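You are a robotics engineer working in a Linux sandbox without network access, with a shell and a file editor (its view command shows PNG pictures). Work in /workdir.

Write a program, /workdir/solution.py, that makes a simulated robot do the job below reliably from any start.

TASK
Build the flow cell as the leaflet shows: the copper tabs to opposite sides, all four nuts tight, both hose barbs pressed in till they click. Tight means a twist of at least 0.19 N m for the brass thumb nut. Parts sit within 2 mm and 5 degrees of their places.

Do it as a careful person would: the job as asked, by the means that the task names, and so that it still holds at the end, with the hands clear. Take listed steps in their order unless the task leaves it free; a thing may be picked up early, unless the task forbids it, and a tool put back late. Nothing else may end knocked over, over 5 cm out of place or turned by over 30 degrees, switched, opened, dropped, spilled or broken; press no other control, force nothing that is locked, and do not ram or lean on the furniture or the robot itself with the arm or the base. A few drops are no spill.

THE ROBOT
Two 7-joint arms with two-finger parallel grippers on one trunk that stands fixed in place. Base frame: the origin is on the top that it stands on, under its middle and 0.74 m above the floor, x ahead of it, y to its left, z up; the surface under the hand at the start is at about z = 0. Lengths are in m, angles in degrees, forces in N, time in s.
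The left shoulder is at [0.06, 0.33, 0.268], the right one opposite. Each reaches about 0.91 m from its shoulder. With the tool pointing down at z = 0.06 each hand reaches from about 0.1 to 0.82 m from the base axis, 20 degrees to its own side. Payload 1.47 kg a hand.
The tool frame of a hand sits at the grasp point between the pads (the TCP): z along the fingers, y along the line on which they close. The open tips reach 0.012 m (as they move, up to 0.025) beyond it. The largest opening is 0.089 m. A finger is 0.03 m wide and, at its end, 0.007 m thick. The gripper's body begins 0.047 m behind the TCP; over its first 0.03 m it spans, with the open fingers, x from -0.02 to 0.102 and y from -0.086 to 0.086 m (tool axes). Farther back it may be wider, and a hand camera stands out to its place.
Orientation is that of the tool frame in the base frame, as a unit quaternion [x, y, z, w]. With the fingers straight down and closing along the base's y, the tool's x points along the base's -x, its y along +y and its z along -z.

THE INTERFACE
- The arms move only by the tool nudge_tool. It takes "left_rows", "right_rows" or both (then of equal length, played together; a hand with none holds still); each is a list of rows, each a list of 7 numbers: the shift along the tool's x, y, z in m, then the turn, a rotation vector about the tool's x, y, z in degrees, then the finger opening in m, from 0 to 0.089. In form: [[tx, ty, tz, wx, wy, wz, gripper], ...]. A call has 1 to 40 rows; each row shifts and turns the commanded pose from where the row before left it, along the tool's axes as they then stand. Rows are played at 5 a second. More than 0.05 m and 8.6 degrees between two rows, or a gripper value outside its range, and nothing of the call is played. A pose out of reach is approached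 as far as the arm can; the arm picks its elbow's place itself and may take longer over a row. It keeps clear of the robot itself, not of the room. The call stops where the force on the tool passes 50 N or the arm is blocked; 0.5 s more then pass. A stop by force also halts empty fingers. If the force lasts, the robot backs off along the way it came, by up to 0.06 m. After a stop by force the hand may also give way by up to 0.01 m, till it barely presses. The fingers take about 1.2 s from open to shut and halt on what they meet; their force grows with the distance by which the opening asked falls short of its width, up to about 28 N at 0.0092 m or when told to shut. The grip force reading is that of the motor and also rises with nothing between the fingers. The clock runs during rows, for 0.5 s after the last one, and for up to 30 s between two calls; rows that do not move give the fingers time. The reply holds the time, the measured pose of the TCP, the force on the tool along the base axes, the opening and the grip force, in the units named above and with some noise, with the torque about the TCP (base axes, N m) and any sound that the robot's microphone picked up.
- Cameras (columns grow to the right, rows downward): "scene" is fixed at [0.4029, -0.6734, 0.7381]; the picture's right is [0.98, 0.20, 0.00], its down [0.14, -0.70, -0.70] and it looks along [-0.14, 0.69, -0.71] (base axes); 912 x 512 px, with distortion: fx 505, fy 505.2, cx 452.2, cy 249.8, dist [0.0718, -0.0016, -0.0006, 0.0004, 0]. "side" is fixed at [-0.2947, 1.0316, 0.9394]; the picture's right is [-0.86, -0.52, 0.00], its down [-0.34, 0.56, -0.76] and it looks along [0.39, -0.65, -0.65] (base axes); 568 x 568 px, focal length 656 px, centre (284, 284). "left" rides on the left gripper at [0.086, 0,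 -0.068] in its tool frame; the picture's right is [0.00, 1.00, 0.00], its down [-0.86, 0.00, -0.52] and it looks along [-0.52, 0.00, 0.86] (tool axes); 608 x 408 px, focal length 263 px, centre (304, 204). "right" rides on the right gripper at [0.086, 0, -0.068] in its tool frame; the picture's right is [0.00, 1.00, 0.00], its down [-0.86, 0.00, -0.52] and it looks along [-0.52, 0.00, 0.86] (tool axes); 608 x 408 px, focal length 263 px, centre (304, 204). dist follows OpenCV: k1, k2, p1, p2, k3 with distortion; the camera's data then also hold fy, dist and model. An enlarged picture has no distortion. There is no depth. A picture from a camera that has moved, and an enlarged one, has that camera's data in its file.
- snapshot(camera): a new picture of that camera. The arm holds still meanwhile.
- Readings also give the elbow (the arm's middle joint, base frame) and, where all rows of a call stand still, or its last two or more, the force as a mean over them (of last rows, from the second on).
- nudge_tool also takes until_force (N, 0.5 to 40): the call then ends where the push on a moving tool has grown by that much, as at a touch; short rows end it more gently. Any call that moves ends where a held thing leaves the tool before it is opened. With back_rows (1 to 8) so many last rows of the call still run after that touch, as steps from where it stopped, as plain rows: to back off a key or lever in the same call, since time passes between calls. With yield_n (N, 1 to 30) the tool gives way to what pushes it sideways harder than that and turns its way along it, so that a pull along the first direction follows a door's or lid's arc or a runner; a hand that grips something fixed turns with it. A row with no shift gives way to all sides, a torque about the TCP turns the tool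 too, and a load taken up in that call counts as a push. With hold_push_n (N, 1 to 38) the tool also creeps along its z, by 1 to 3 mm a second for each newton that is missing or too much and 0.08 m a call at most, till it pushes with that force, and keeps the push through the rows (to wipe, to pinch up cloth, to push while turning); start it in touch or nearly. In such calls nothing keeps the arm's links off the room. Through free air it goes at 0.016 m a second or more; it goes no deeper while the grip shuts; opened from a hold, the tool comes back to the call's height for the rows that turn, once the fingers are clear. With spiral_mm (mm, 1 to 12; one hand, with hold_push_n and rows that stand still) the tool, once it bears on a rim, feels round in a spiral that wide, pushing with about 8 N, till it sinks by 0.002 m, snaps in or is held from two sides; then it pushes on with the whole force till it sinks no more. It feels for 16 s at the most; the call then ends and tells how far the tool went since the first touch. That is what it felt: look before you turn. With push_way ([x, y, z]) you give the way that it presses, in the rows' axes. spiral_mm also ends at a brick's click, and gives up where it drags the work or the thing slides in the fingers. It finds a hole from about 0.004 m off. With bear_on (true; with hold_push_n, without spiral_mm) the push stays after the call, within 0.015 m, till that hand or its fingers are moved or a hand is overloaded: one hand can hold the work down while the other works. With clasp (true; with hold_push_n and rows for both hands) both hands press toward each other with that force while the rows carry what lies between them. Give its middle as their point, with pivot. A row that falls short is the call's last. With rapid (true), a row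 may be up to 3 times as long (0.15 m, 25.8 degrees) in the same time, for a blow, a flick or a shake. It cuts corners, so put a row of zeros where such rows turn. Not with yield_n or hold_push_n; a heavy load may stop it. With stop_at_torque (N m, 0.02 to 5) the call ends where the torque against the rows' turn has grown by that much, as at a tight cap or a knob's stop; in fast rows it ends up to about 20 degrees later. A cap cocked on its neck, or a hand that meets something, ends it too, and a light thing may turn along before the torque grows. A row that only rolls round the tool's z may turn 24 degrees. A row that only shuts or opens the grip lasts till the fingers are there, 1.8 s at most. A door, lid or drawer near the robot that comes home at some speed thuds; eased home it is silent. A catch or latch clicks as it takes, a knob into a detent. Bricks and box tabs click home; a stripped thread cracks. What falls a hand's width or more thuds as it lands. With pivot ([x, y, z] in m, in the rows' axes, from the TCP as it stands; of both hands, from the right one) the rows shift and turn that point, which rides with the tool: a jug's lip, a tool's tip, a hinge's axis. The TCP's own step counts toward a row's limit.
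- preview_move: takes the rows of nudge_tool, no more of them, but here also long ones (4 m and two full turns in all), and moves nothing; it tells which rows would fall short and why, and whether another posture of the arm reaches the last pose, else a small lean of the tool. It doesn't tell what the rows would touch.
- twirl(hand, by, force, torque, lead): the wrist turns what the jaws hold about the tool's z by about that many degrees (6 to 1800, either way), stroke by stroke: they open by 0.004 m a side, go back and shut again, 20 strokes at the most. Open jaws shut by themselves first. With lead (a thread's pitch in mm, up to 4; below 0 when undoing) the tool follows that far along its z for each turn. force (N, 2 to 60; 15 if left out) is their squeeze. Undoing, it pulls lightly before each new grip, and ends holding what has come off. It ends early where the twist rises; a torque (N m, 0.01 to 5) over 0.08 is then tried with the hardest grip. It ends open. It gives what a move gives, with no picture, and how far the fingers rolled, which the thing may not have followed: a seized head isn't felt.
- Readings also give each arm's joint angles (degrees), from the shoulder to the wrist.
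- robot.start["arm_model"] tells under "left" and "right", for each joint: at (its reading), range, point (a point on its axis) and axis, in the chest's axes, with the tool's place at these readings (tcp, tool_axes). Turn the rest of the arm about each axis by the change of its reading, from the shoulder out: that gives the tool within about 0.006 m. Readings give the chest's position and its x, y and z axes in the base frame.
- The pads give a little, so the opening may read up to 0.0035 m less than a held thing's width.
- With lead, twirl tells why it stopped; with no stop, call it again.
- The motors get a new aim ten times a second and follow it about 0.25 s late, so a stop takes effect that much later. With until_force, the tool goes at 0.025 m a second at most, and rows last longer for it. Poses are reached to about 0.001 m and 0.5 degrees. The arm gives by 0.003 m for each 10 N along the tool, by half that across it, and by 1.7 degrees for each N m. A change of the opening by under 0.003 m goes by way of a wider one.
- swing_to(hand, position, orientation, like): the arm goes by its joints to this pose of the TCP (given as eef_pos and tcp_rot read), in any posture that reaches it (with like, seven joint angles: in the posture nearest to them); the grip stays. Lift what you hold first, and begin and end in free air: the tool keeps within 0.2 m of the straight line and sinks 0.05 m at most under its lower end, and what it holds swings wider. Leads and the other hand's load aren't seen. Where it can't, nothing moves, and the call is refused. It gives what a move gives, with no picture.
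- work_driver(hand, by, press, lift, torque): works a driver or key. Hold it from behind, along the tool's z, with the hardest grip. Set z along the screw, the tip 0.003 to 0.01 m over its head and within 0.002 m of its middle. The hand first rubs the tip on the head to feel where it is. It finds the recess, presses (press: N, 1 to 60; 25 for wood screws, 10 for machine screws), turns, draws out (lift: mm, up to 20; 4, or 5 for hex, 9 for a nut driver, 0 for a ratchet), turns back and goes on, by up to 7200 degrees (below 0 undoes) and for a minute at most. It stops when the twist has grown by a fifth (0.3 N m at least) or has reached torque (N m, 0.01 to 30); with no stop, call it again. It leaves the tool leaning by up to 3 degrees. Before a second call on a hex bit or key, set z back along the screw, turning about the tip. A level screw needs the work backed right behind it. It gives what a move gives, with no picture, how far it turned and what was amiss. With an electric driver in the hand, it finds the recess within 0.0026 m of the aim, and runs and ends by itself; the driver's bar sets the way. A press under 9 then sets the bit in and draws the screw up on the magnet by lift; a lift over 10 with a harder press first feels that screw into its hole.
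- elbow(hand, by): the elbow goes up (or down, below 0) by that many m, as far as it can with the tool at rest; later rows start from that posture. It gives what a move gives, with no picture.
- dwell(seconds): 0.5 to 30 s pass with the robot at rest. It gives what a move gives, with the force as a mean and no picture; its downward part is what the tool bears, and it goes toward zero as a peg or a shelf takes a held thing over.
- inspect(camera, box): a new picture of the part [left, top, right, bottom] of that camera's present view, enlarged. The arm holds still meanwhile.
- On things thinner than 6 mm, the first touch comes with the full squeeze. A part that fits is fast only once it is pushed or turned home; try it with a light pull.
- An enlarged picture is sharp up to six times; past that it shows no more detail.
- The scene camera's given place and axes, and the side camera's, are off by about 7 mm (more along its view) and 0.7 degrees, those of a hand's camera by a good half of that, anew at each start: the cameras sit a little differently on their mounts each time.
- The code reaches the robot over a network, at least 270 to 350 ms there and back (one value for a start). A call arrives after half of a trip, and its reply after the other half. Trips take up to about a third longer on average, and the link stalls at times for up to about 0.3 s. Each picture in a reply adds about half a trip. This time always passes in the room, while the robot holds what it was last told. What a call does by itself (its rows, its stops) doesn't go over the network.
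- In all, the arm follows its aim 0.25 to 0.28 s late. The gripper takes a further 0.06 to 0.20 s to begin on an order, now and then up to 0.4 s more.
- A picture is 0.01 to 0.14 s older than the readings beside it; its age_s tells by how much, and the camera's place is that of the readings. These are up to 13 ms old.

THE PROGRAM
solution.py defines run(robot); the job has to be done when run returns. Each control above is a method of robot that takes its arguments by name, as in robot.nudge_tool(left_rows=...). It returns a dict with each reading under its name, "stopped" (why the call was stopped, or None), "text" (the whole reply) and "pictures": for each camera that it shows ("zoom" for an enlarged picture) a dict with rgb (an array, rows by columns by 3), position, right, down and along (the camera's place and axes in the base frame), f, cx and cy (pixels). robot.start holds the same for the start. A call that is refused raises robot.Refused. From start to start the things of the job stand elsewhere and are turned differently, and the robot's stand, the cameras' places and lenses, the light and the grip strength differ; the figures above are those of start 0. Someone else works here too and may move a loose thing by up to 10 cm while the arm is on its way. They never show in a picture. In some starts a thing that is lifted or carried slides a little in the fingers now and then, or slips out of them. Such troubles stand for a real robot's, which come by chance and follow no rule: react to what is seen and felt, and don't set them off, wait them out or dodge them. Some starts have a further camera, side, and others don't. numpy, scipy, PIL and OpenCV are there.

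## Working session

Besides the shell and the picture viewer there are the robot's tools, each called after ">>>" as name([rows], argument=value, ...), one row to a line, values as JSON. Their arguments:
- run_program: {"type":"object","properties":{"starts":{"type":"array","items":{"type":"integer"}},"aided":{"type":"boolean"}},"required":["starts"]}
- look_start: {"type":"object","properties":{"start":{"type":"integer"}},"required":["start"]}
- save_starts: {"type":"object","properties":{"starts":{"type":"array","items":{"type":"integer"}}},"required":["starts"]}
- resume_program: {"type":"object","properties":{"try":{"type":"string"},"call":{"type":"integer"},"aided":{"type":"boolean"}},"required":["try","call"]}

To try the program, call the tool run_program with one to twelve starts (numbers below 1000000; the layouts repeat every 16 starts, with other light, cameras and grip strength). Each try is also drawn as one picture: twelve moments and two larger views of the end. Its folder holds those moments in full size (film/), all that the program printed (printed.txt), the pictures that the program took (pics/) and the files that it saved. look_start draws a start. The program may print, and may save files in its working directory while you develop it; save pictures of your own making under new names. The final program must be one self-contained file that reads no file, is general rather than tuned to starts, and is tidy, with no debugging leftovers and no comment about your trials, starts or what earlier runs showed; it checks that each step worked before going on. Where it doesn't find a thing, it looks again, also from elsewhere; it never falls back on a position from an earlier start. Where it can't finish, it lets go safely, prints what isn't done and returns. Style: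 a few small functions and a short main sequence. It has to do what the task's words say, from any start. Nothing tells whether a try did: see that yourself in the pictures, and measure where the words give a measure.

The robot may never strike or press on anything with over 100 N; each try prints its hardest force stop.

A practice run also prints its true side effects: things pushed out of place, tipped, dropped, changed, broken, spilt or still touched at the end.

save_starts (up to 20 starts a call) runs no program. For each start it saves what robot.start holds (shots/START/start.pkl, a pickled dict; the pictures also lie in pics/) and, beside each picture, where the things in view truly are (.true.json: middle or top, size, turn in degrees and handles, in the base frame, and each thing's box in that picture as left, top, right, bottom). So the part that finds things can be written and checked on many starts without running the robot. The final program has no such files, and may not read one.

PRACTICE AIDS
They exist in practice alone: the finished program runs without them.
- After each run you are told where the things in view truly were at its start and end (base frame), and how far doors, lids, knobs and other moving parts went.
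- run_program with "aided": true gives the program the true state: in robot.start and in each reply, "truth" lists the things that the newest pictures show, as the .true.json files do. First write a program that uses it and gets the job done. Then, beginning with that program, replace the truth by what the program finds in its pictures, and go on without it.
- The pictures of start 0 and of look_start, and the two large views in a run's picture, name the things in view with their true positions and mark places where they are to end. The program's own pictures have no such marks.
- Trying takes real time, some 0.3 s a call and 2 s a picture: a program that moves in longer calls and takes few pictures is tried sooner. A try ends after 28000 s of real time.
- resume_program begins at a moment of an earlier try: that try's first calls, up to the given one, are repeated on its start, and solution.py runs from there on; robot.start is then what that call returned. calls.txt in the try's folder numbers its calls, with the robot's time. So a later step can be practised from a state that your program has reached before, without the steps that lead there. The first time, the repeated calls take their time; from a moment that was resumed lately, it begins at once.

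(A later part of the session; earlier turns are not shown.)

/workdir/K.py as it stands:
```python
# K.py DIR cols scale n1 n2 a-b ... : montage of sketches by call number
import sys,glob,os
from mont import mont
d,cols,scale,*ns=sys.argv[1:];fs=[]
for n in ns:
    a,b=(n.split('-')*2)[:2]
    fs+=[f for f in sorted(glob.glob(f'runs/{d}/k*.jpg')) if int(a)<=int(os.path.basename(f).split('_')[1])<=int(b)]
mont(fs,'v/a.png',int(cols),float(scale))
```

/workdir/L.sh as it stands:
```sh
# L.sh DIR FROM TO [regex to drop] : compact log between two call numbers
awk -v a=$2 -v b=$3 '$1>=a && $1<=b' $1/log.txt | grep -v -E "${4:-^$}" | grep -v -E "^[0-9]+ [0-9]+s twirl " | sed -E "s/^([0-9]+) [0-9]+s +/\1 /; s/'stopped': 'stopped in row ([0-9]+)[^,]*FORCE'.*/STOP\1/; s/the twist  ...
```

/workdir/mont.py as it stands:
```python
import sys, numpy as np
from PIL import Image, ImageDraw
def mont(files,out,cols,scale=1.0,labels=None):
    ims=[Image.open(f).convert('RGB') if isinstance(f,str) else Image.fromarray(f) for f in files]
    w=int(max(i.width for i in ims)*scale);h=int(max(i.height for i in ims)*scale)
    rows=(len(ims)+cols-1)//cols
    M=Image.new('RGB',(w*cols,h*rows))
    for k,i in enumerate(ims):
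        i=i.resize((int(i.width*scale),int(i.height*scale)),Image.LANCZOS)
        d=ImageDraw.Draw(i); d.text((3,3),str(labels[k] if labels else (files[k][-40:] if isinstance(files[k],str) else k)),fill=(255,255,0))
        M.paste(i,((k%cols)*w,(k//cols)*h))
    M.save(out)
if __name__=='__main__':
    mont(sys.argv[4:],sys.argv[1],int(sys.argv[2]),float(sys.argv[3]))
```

View /workdir/v/a.png

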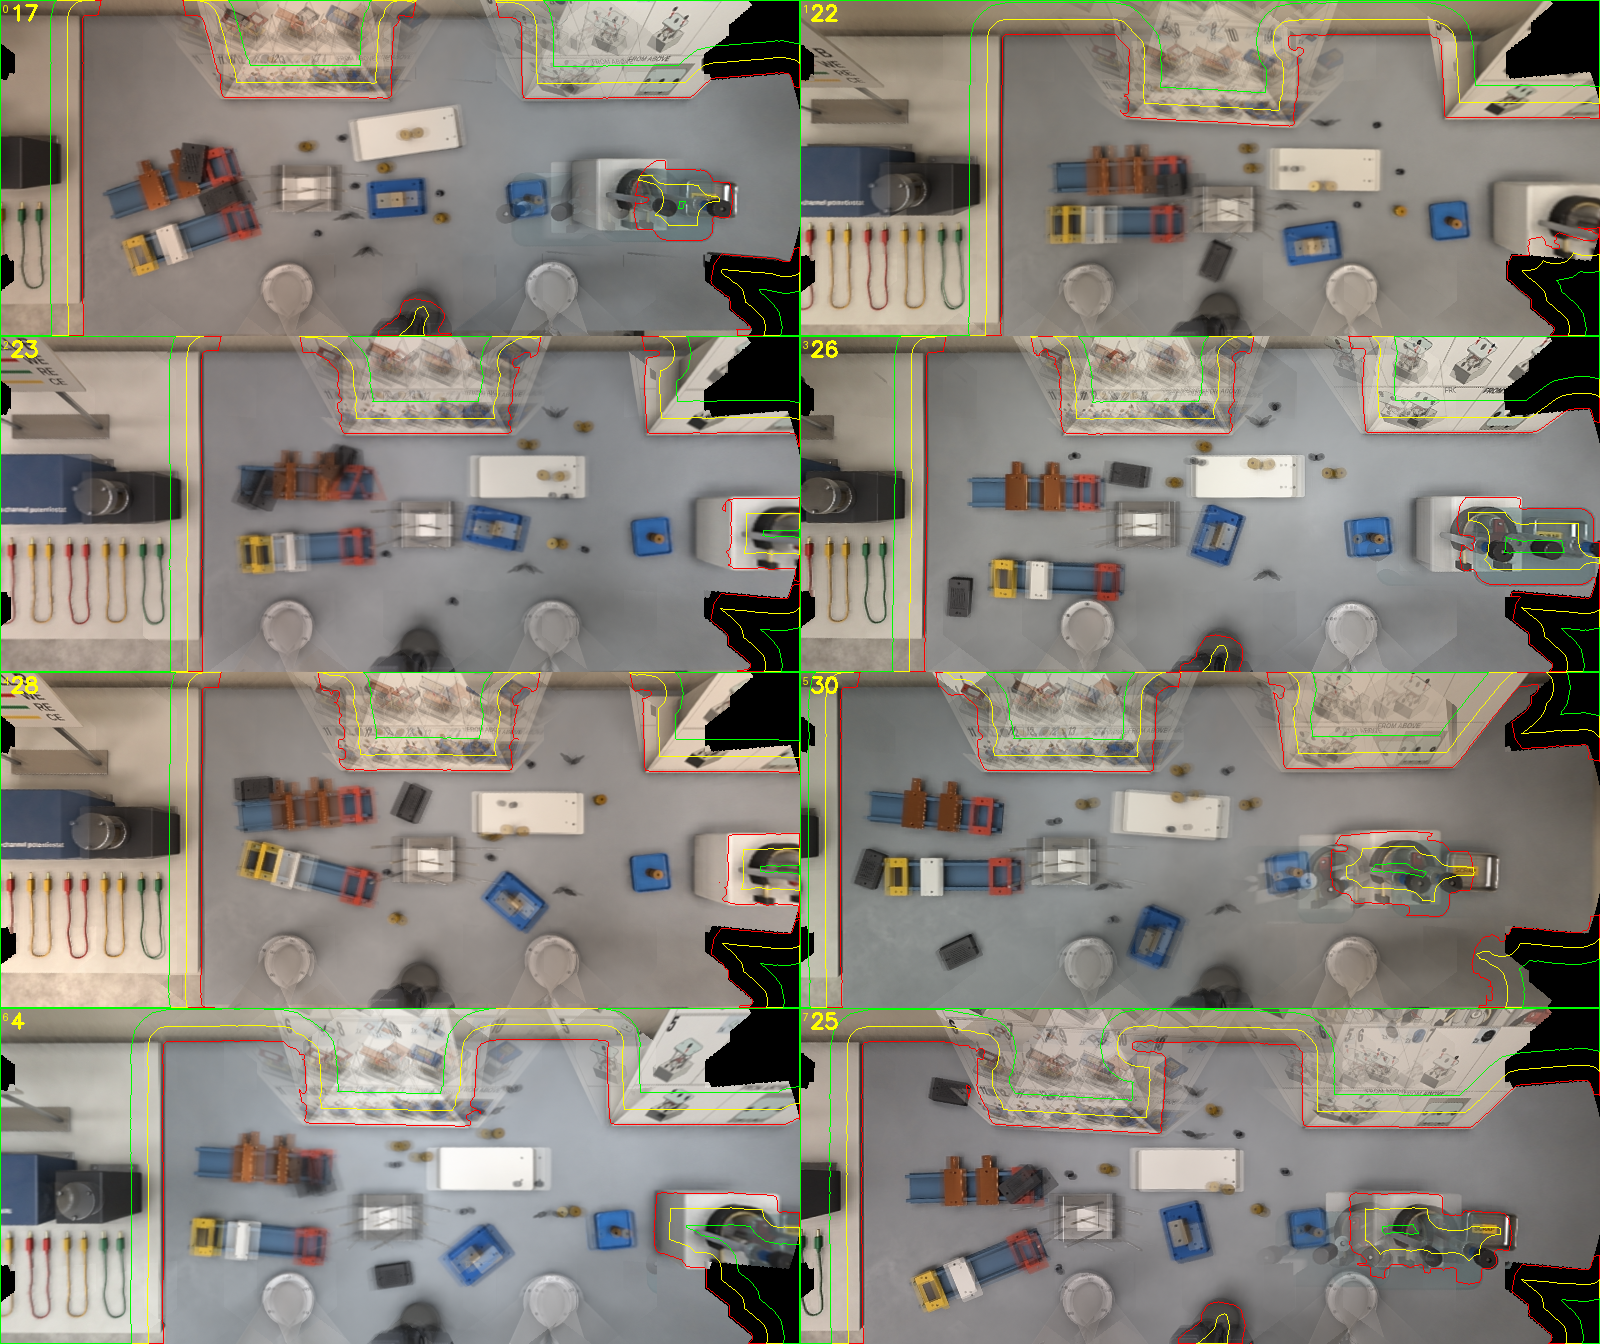

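```bash
cd /workdir && n=$(grep -m1 TROUBLE runs/025_start21/log.txt | cut -d' ' -f1); W=190 sh L.sh runs/025_start21 $((n-3)) $((n+125)) 'listed|^[0-9]+ [0-9]+s +[lr] ' | head -70
```

```text
303 mark (309.9 179.6 -0.3 y90.1 t0.0) 0.770
303 cell gasket (-1.4 -1.3 112.8 y179.7 t0.3) 0.969 world (311.2 178.2 112.8 y-90.1 t0.3) moved 1.181
304 TROUBLE putting in the gasket it slipped out of the fingers
309 ==== gasket (310.0 178.6 35.0 y-90.1 t0.0)
312 sighted gasket [(280.0 183.6 39.0 y90.0 t0.0) (225.0 161.1 91.0 y12.0 t0.0) (287.5 116.1 39.0 y102.0 t0.0)]
316 sighted gasket [(270.0 178.6 52.0 y90.0 t0.0) (315.0 201.1 0.0 y96.0 t0.0) (367.5 166.1 0.0 y168.0 t0.0)]
317 measured [[(279.2 183.6 35.9 y89.9 t49.2) 0.823 gasket]]
317 excess inf
317 plan left 6.000 (-0.1 -43.2 1.3 y-0.2 t90.0) 0.003 False (306.4 183.5 69.4 y89.8 t40.8)
322 hover (279.5 183.7 35.5 y89.9 t49.1) 0.560
324 early 0.102
325 TROUBLE putting in the gasket it has to be gripped anew
328 set down inf (240.2 -123.1 44.5 y-0.2 t50.0)
328 set down inf (256.4 -61.3 44.5 y149.8 t50.0)
328 set down inf (211.5 -106.7 44.5 y-60.2 t50.0)
328 set down 2.540 (251.0 -108.6 59.9 y29.8 t30.0)
334 ==== gasket (242.1 -93.2 30.8 y30.0 t60.1)
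337 sighted gasket [(254.1 -112.2 0.0 y30.0 t0.0) (314.1 -77.2 0.0 y30.0 t0.0) (196.6 -147.2 0.0 y30.0 t0.0)]
341 sighted gasket [(256.6 -112.2 0.0 y30.0 t0.0) (196.6 -147.2 0.0 y30.0 t0.0) (314.1 -77.2 0.0 y30.0 t0.0)]
342 measured [[(254.4 -111.9 -1.0 y29.7 t0.0) 0.978 gasket]]
342 excess inf
342 plan left 0.000 (0.0 0.0 20.3 y180.0 t0.0) 0.052 True (254.4 -111.9 19.3 y-150.3 t0.0)
345 hover (254.2 -111.7 0.3 y29.7 t0.3) 1.000
348 early 1.270
355 mark (310.7 179.9 0.1 y89.8 t0.0) 0.678
355 cell gasket (-0.1 0.9 111.8 y-179.8 t0.5) 0.978 world (309.8 179.8 111.8 y-90.0 t0.5) moved 1.403
357 mark (310.7 179.9 -0.4 y90.1 t0.0) 0.762
357 cell gasket (0.4 0.6 74.0 y179.8 t0.6) 0.967 world (310.1 180.2 74.0 y-90.1 t0.6) moved 0.277
359 entry (-0.1 -0.2 63.4 y-179.9 t0.1)
361 seated (-1.8 -13.8 67.4 y-179.7 t2.2) False
364 reseated (-0.0 -0.7 40.5 y179.9 t0.0)
368 mark (309.5 178.5 -0.5 y89.2 t0.0) 0.298
368 TROUBLE putting in the gasket the base is not made out
371 sighted membrane [(395.8 164.8 0.0 y108.0 t0.0) (285.8 172.3 13.0 y90.0 t0.0) (468.3 157.3 39.0 y24.0 t0.0)]
375 sighted membrane [(393.3 172.3 0.0 y108.0 t0.0) (295.8 174.8 26.0 y90.0 t0.0) (430.8 214.8 0.0 y18.0 t0.0)]
376 measured [[(389.0 170.1 15.8 y106.3 t39.3) 0.259 membrane]]
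379 sighted membrane [(283.5 200.2 208.4 y-83.1 t26.5) (282.5 207.7 209.3 y30.6 t14.3) (277.0 208.9 197.6 y-102.1 t25.4)]
380 measured [[(284.4 201.6 189.0 y-88.8 t14.1) 0.201 membrane]]
383 sighted membrane [(163.9 250.1 89.5 y35.2 t81.8) (162.8 254.4 102.2 y37.2 t82.1) (159.3 261.4 94.9 y41.2 t78.0)]
384 measured [[(144.4 248.8 80.0 y-22.8 t74.7) 0.325 membrane]]
384 ==== gasket (310.8 179.8 40.5 y-89.9 t0.0)
389 sighted gasket [(300.8 177.3 39.0 y90.0 t0.0) (273.3 259.8 13.0 y96.0 t0.0) (280.8 112.3 13.0 y90.0 t0.0)]
393 sighted gasket [(300.8 179.8 39.0 y90.0 t0.0) (305.8 249.8 39.0 y84.0 t0.0) (298.3 109.8 39.0 y84.0 t0.0)]
394 measured [[(302.1 178.5 40.0 y90.2 t0.0) 0.948 gasket]]
394 excess inf
394 plan right 0.000 (0.0 0.0 20.3 y-0.0 t0.0) 0.052 True (302.1 178.5 60.3 y90.2 t0.0)
397 hover (302.0 179.0 41.1 y90.2 t0.0) 0.950
400 early -0.171
406 mark (310.4 178.3 -0.2 y90.3 t0.0) 0.332
406 TROUBLE putting in the gasket the base is not made out
409 set down 4.232 (239.9 -90.0 22.3 y150.0 t0.0)
419 sighted membrane [(370.8 174.8 52.0 y54.0 t0.0) (430.8 179.8 0.0 y114.0 t0.0) (318.3 154.8 91.0 y24.0 t0.0)]
423 sighted membrane [(393.3 164.8 13.0 y108.0 t0.0) (445.8 172.3 13.0 y66.0 t0.0) (433.3 222.3 0.0 y6.0 t0.0)]
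424 measured [[(381.6 169.1 10.4 y90.4 t13.3) 0.294 membrane]]
427 sighted membrane [(241.5 240.4 213.3 y-32.0 t7.7) (218.1 255.7 208.2 y164.5 t36.9) (222.7 264.1 207.2 y-105.7 t38.3)]
428 measured [[(266.5 224.5 173.7 y-24.4 t19.7) 0.326 membrane]]
```

View /workdir/runs/025_start21/film.png

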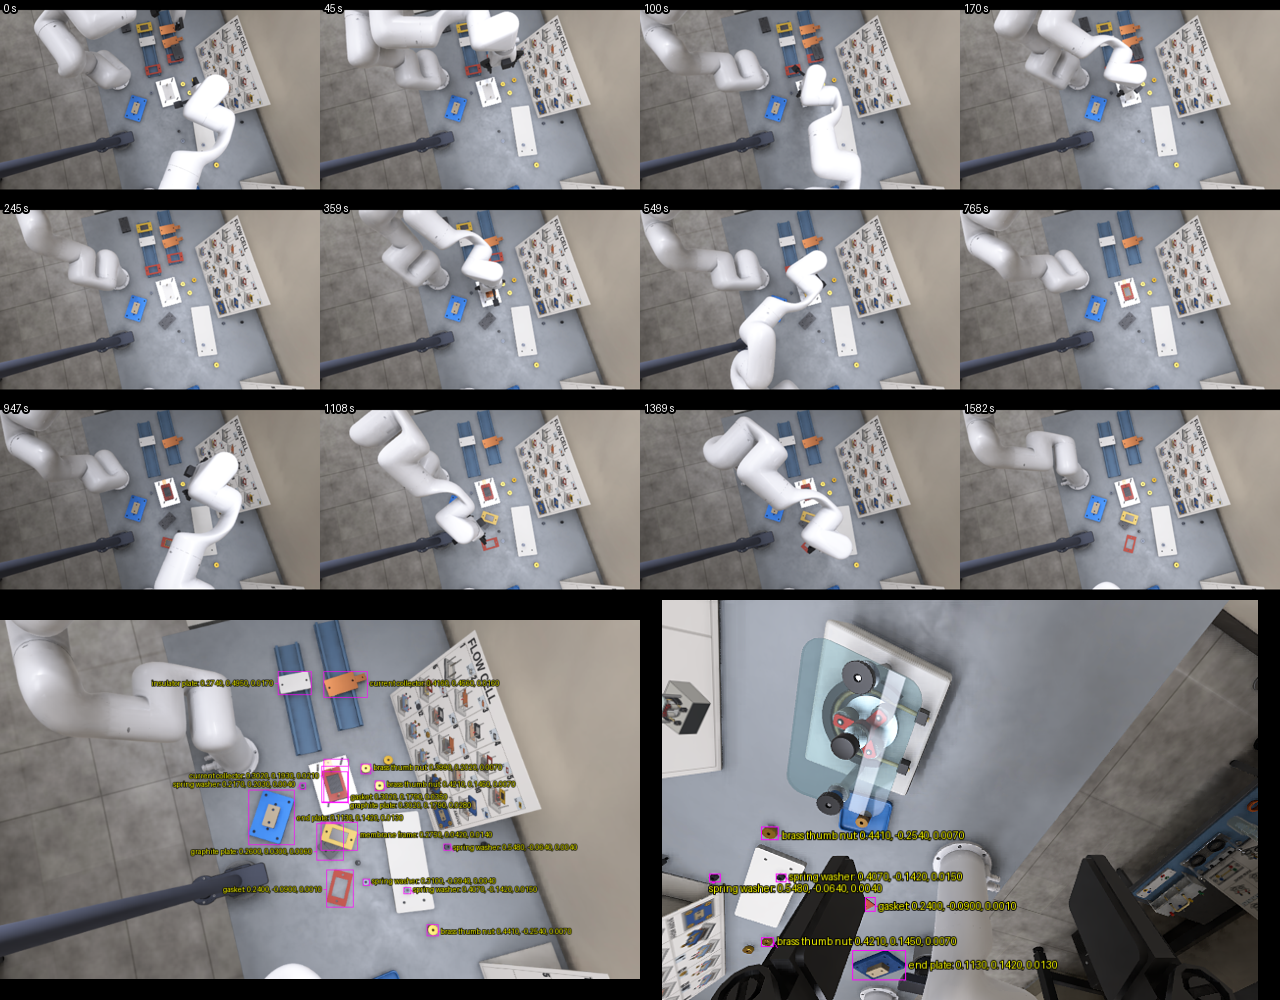

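```bash
cd /workdir && W=330 sh L.sh runs/025_start21 349 367 'listed'; grep -h "nudge.*out of reach" runs/025_start{22,23,24,26,28,29,30,4,21,31,25}/log.txt | sed -E 's/F \[[^]]*\]//; s/right hand out of reach, approached as far as the arm can//; s/left hand out of reach, approached as far as the arm can//' | cut -c1-260
```

```text
349 l nudge 2 (255.1 -112.3 20.6 y-150.1 t0.0) F [-0.3 1.5 3.6] w62.3/1 
350 l nudge 2 (255.0 -112.3 22.7 y-150.2 t0.1) F [-0.7 1. 7.6] w51.7/20 
351 l nudge 4 (254.6 -111.2 29.5 y-150.2 t0.0) F [-0.5 -1. 0.8] w51.7/20 
352 l nudge 2 (255.1 -111.5 59.6 y-150.2 t0.0) F [0.5 0.1 0. ] w51.7/19 
354 l nudge 35 (309.1 179.6 134.3 y90.2 t0.3) F [ 0.8 0.7 -0.4] w51.7/20 J [-2 -33 34 159 23 52 103] 
355 mark (310.7 179.9 0.1 y89.8 t0.0) 0.678
355 cell gasket (-0.1 0.9 111.8 y-179.8 t0.5) 0.978 world (309.8 179.8 111.8 y-90.0 t0.5) moved 1.403
356 l nudge 5 {uf6} (309.4 180.3 96.5 y90.2 t0.3) F [-0.3 -0.3 -0.2] w51.7/19 J [-2 -27 37 162 24 42 103] 
357 mark (310.7 179.9 -0.4 y90.1 t0.0) 0.762
357 cell gasket (0.4 0.6 74.0 y179.8 t0.6) 0.967 world (310.1 180.2 74.0 y-90.1 t0.6) moved 0.277
358 l nudge 2 (310.1 179.9 93.8 y90.2 t0.3) F [0.2 0. 0.1] w51.7/20 
359 l nudge 9 {uf8} (310.1 179.9 85.9 y90.5 t0.4) F [-0.9 0.3 0. ] w51.7/19 J [-3 -24 38 163 24 39 104] 
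359 entry (-0.1 -0.2 63.4 y-179.9 t0.1)
360 l nudge 8 {uf10} (323.8 178.7 90.9 y90.6 t2.3) F [15. 1.5 4.4] w10.9/9 J [-4 -24 38 162 23 37 104] {STOP4
361 l nudge 36 {uf5} (323.0 178.2 89.8 y90.6 t2.3) F [-0.3 -0.7 0.9] w0.0/16 J [-4 -24 38 162 23 37 104] {STOP5
361 seated (-1.8 -13.8 67.4 y-179.7 t2.2) False
362 l nudge 40 (310.4 179.9 84.6 y90.3 t0.1) F [-0.2 0.8 -0.4] w0.0/16 J [-3 -24 38 163 24 39 104] 
363 l nudge 1 (310.5 179.8 84.6 y90.3 t0.1) F [0.9 1.1 0.3] w0.0/16 
364 l nudge 26 {uf5} (310.8 179.9 63.0 y90.3 t0.3) F [0.2 0.5 0.3] w0.0/17 J [-4 -19 40 164 23 33 105] {STOP25
364 reseated (-0.0 -0.7 40.5 y179.9 t0.0)
365 l nudge 2 (310.9 179.4 63.3 y90.3 t0.2) F [1. 0.2 1.9] w58.4/0 
366 l nudge 4 (310.9 180.4 76.6 y90.3 t0.2) F [ 0.7 -0.4 0.7] w58.4/0 
367 l nudge 3 (310.0 181.3 149.9 y90.3 t0.1) F [ 0.7 0. -0.1] w58.4/0 
152 296s     r nudge 16  (342.3 307.1 137.5 y32.8 t0.0)  w52.2/21 J [66 84 -1 -4 1 100 33] {'': 'row 3 (row 3: joint 4 at its end (1 is at the shoulder); short by 0.016 m and 0.0 degrees)'} 
159 307s     r nudge 14  (340.5 302.5 157.7 y32.8 t0.1)  w52.2/21 J [70 75 118 -4 -119 102 33] {'': 'row 2 (row 2: joint 4 at its end (1 is at the shoulder); short by 0.035 m and 0.0 degrees)'} 
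161 308s     r nudge 10  (340.4 301.5 157.0 y32.8 t0.5)  w52.2/22 J [70 76 118 -3 -118 103 34] {'': 'row 2 (row 2: joint 4 at its end (1 is at the shoulder); short by 0.029 m and 0.0 degrees)'} 
165 312s     r nudge 12  (340.0 300.5 158.0 y32.8 t0.5)  w52.2/22 J [67 73 167 -4 -167 103 33] {'': 'row 2 (row 2: joint 4 at its end (1 is at the shoulder); short by 0.033 m and 0.0 degrees)'} 
167 314s     r nudge 10  (339.6 299.5 158.0 y32.8 t1.0)  w52.2/22 J [67 74 167 -3 -167 104 33] {'': 'row 2 (row 2: joint 4 at its end (1 is at the shoulder); short by 0.029 m and 0.0 degrees)'} 
171 318s     r nudge 12  (339.5 299.6 158.1 y32.8 t1.0)  w52.2/22 J [67 74 167 -3 -167 104 33] {'': 'row 2 (row 2: joint 4 at its end (1 is at the shoulder); short by 0.033 m and 0.0 degrees)'} 
173 319s     r nudge 10  (338.6 297.7 158.9 y32.8 t1.0)  w52.2/22 J [67 73 167 -4 -167 104 33] {'': 'row 2 (row 2: joint 4 at its end (1 is at the shoulder); short by 0.03 m and 0.0 degrees)'} 
177 324s     r nudge 12  (338.8 297.4 158.4 y32.8 t1.6)  w52.2/22 J [67 74 167 -3 -167 105 34] {'': 'row 2 (row 2: joint 4 at its end (1 is at the shoulder); short by 0.033 m and 0.0 degrees)'} 
179 325s     r nudge 10  (337.9 296.6 159.5 y32.9 t1.6)  w52.2/22 J [67 73 167 -4 -167 105 33] {'': 'row 2 (row 2: joint 4 at its end (1 is at the shoulder); short by 0.029 m and 0.0 degrees)'} 
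183 329s     r nudge 11  (337.4 295.4 159.8 y32.9 t1.6)  w52.2/22 J [67 73 167 -4 -167 105 33] {'': 'row 2 (row 2: joint 4 at its end (1 is at the shoulder); short by 0.038 m and 0.0 degrees)'} 
185 330s     r nudge 10  (337.2 294.9 160.1 y32.8 t2.0)  w52.2/22 J [67 73 167 -3 -167 106 33] {'': 'row 2 (row 2: joint 4 at its end (1 is at the shoulder); short by 0.029 m and 0.0 degrees)'} 
189 334s     r nudge 11  (336.6 292.8 160.3 y32.8 t2.0)  w52.2/21 J [67 72 166 -4 -167 105 33] {'': 'row 2 (row 2: joint 4 at its end (1 is at the shoulder); short by 0.039 m and 0.0 degrees)'} 
191 336s     r nudge 7  (336.1 292.3 160.2 y32.7 t2.6)  w52.2/22 J [67 73 166 -3 -167 106 33] {'': 'row 2 (row 2: joint 4 at its end (1 is at the shoulder); short by 0.039 m and 0.0 degrees)'} 
194 340s     r nudge 35 {'until_force': 4} (337.3 294.4 141.7 y32.9 t2.7)  w52.2/22 J [68 75 159 -4 -159 104 33] {'': 'row 6 (row 6: joint 4 at its end (1 is at the shoulder); short by 0.005 m and 0.0 degrees)'} 
195 342s     r nudge 40 {'until_force': 4} (337.1 293.2 139.4 y32.7 t3.3)  w52.2/21 J [68 75 152 -3 -152 105 34] {'': 'row 5 (row 5: joint 4 at its end (1 is at the shoulder); short by 0.003 m and 0.0 degrees)'} 
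196 344s     r nudge 22 {'until_force': 4} (336.2 291.8 136.6 y32.7 t3.5)  w52.2/22 J [69 76 140 -4 -140 105 34] {'': 'row 6 (row 6: joint 4 at its end (1 is at the shoulder); short by 0.003 m and 0.0 degrees)'} 
212 407s     r nudge 25  (321.3 338.0 161.8 y9.9 t2.8)  w88.8/0 J [75 69 -29 22 25 89 54] {'': 'row 12 (row 12: the arm is stretched; short by 0.001 m and 4.0 degrees)', 'stops so far': '1, the hardest at 50 N'} 
438 810s     l nudge 6 {'until_force': 4} (171.8 163.0 55.1 y12.6 t0.3)  w44.6/0 J [42 -40 24 181 24 39 54] {'': "row 3 (row 3: the arm would meet the robot's body; short by 0.004 m and 0.0 degrees)"} 
```

```bash
cd /workdir && n=$(grep -m1 "==== barb" runs/025_start31/log.txt | cut -d' ' -f1); grep "listed barb\|listed washer" runs/025_start31/log.txt | cut -c1-100; W=190 sh L.sh runs/025_start31 $n 1600 'listed|sighted|excess|^[0-9]+ [0-9]+s +[lr] ' | head -70; n=$(grep -m1 "TROUBLE putting in the barb" runs/025_start31/log.txt | cut -d' ' -f1); python3 K.py 025_start31 4 .7 $((n-12))-$((n+60))
```

```text
142 243s listed barb (462.5 445.0 0.0 y0.0 t0.0) 1.158
142 243s listed barb (547.5 117.5 0.0 y0.0 t0.0) 1.123
142 243s listed washer (302.5 82.5 0.0 y0.0 t0.0) 0.747
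142 243s listed washer (322.5 152.5 0.0 y0.0 t0.0) 0.732
142 243s listed washer (437.5 382.5 0.0 y0.0 t0.0) 0.731
142 243s listed washer (380.0 287.5 13.0 y0.0 t0.0) 0.558
235 413s listed barb (462.5 447.5 0.0 y0.0 t0.0) 1.171
235 413s listed barb (547.5 117.5 0.0 y0.0 t0.0) 0.968
235 413s listed washer (322.5 152.5 0.0 y0.0 t0.0) 0.748
235 413s listed washer (302.5 82.5 0.0 y0.0 t0.0) 0.663
235 413s listed washer (380.0 287.5 13.0 y0.0 t0.0) 0.622
235 413s listed washer (435.0 377.5 0.0 y0.0 t0.0) 0.608
893 1618s listed barb (547.5 117.5 0.0 y0.0 t0.0) 0.977
893 1618s listed barb (375.0 460.0 0.0 y0.0 t0.0) 0.408
1161 2771s listed barb (372.5 492.5 0.0 y0.0 t0.0) 0.350
1252 2942s listed barb (372.5 505.0 0.0 y0.0 t0.0) 0.467
1307 3032s listed barb (372.5 492.5 0.0 y0.0 t0.0) 0.390
1361 3122s listed barb (372.5 495.0 0.0 y0.0 t0.0) 0.336
1415 3209s listed barb (372.5 507.5 0.0 y0.0 t0.0) 0.448
1469 3296s listed barb (372.5 492.5 0.0 y0.0 t0.0) 0.384
1524 3388s listed barb (372.5 495.0 0.0 y0.0 t0.0) 0.345
1578 3476s listed barb (372.5 507.5 0.0 y0.0 t0.0) 0.448
1049 ==== barb (547.5 117.5 0.0 y0.0 t0.0)
1057 measured [[(546.3 117.2 9.6 y-1.6 t17.6) 0.556 washer] [(547.0 116.5 0.0 y33.2 t0.0) 0.707 barb]]
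1057 plan left 0.000 (0.0 0.0 36.0 y180.0 t0.0) 0.014 True (547.0 116.5 36.0 y-146.8 t0.0)
1060 hover (547.2 116.5 0.6 y33.2 t0.3) 0.800
1063 early -0.309
1070 mark (308.8 479.9 63.4 y90.2 t0.0) 0.879
1070 cell barb (17.1 -3.0 111.2 y-79.9 t0.4) 0.742 world (311.7 496.9 111.2 y10.3 t0.4) moved 1.689
1072 mark (308.9 480.0 63.3 y90.2 t0.0) 0.892
1072 cell barb (17.8 0.8 94.2 y-79.9 t1.0) 0.753 world (308.0 497.8 94.2 y10.3 t1.0) moved 0.065
1074 entry (17.8 -0.8 84.1 y-79.9 t0.0)
1075 seated (17.4 -0.6 79.8 y-79.9 t0.1) True
1079 mark (308.8 479.9 63.1 y90.2 t0.0) 0.909
1079 cell barb (17.8 0.3 81.4 y-80.0 t0.0) 0.733 world (308.4 497.7 81.4 y10.2 t0.0) moved 1.248
1079 ==== barb (375.0 460.0 0.0 y0.0 t0.0)
1087 measured [[(370.4 463.7 -0.0 y119.8 t52.7) 0.596 washer] [(373.1 471.4 -11.1 y18.7 t9.5) 0.595 barb]]
1091 measured [[(251.6 473.1 79.3 y-60.6 t84.6) 0.433 washer] [(250.3 472.6 85.0 y126.7 t46.9) 0.365 barb]]
1095 measured [[(372.0 465.5 18.6 y91.9 t89.8) 0.626 washer] [(377.0 456.9 9.7 y88.5 t86.5) 0.659 barb]]
1095 plan left 6.437 (-20.8 -18.1 17.3 y112.0 t90.0) 0.035 False (395.5 472.4 31.5 y179.9 t22.3)
1098 hover (375.5 456.7 9.9 y88.6 t86.6) 0.830
1100 early -0.553
1102 TROUBLE putting in the barb the fingers missed it
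1104 ==== barb (377.0 456.9 9.7 y88.5 t86.5)
1113 measured [[(371.0 507.4 -1.4 y-43.9 t14.6) 0.657 washer] [(373.4 504.7 -5.4 y131.9 t0.0) 0.622 barb]]
1117 measured [[(313.1 550.1 55.6 y-89.6 t64.2) 0.796 washer] [(312.7 537.4 42.8 y83.4 t28.6) 0.518 barb]]
1117 TROUBLE putting in the barb what was taken for it is a washer
1161 wall 0.735
1161 wall 0.735
1161 ==== barb (372.5 492.5 0.0 y0.0 t0.0)
1171 measured [[(371.4 505.4 0.5 y45.0 t23.0) 0.639 washer] [(376.7 507.0 -8.2 y178.8 t12.7) 0.524 barb]]
1175 measured [[(367.9 496.5 5.5 y-0.8 t67.3) 0.623 washer] [(375.1 493.0 7.3 y98.0 t89.7) 0.778 barb]]
1175 plan left 5.270 (-22.0 -9.0 17.2 y-90.0 t90.0) 0.035 False (381.6 511.2 29.4 y8.0 t0.3)
1178 hover (374.9 493.6 7.4 y97.4 t89.7) 0.781
1179 early 10.099
1179 TROUBLE putting in the barb the fingers meet something beside it
1181 ==== barb (375.1 493.0 7.3 y98.0 t89.7)
1189 measured [[(376.9 481.4 23.7 y69.9 t31.3) 0.611 washer] [(378.9 485.2 21.9 y-12.9 t10.0) 0.568 barb]]
1193 measured [[(371.4 508.3 4.3 y-74.1 t83.7) 0.710 washer] [(374.9 493.1 6.9 y-81.8 t89.1) 0.790 barb]]
1193 plan left 6.167 (-24.2 -9.8 17.3 y112.0 t90.0) 0.035 False (382.0 511.9 30.8 y-172.1 t22.0)
1196 hover (375.2 493.7 7.8 y-80.3 t89.2) 0.856
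1198 early 5.192
1198 TROUBLE putting in the barb the fingers meet something beside it
1200 ==== barb (374.9 493.1 6.9 y-81.8 t89.1)
1208 measured [[(377.3 487.0 19.0 y-179.8 t49.4) 0.804 washer] [(373.6 499.6 -0.9 y43.4 t0.0) 0.600 barb]]
1208 TROUBLE putting in the barb what was taken for it is a washer
1252 wall 0.735
1252 wall 0.735
1252 ==== barb (372.5 505.0 0.0 y0.0 t0.0)
1263 measured [[(359.0 533.4 -3.9 y-177.5 t52.5) 0.833 washer] [(360.8 546.5 2.2 y-13.6 t23.6) 0.462 barb]]
1263 TROUBLE putting in the barb what was taken for it is a washer
1307 wall 0.735
1307 wall 0.735
1307 ==== barb (372.5 492.5 0.0 y0.0 t0.0)
1317 measured [[(366.4 516.3 1.1 y-179.2 t16.7) 0.758 washer] [(363.3 516.0 -9.5 y29.6 t17.9) 0.675 barb]]
1317 TROUBLE putting in the barb what was taken for it is a washer
1361 wall 0.735
1361 wall 0.735
1361 ==== barb (372.5 495.0 0.0 y0.0 t0.0)
1371 measured [[(362.7 533.9 0.1 y179.4 t65.2) 0.837 washer] [(361.6 545.2 2.9 y-12.0 t23.1) 0.463 barb]]
1371 TROUBLE putting in the barb what was taken for it is a washer
1415 wall 0.733
1415 wall 0.733
1415 ==== barb (372.5 507.5 0.0 y0.0 t0.0)
1425 measured [[(358.1 525.6 -6.0 y-175.0 t53.7) 0.844 washer] [(358.9 546.6 -2.4 y-6.1 t22.7) 0.444 barb]]
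1425 TROUBLE putting in the barb what was taken for it is a washer
1469 wall 0.735
1469 wall 0.735
1469 ==== barb (372.5 492.5 0.0 y0.0 t0.0)
1479 measured [[(361.9 513.1 -0.4 y-0.2 t67.5) 0.795 washer] [(378.5 503.2 -7.2 y145.8 t22.8) 0.578 barb]]
1479 TROUBLE putting in the barb what was taken for it is a washer
1524 wall 0.735
```

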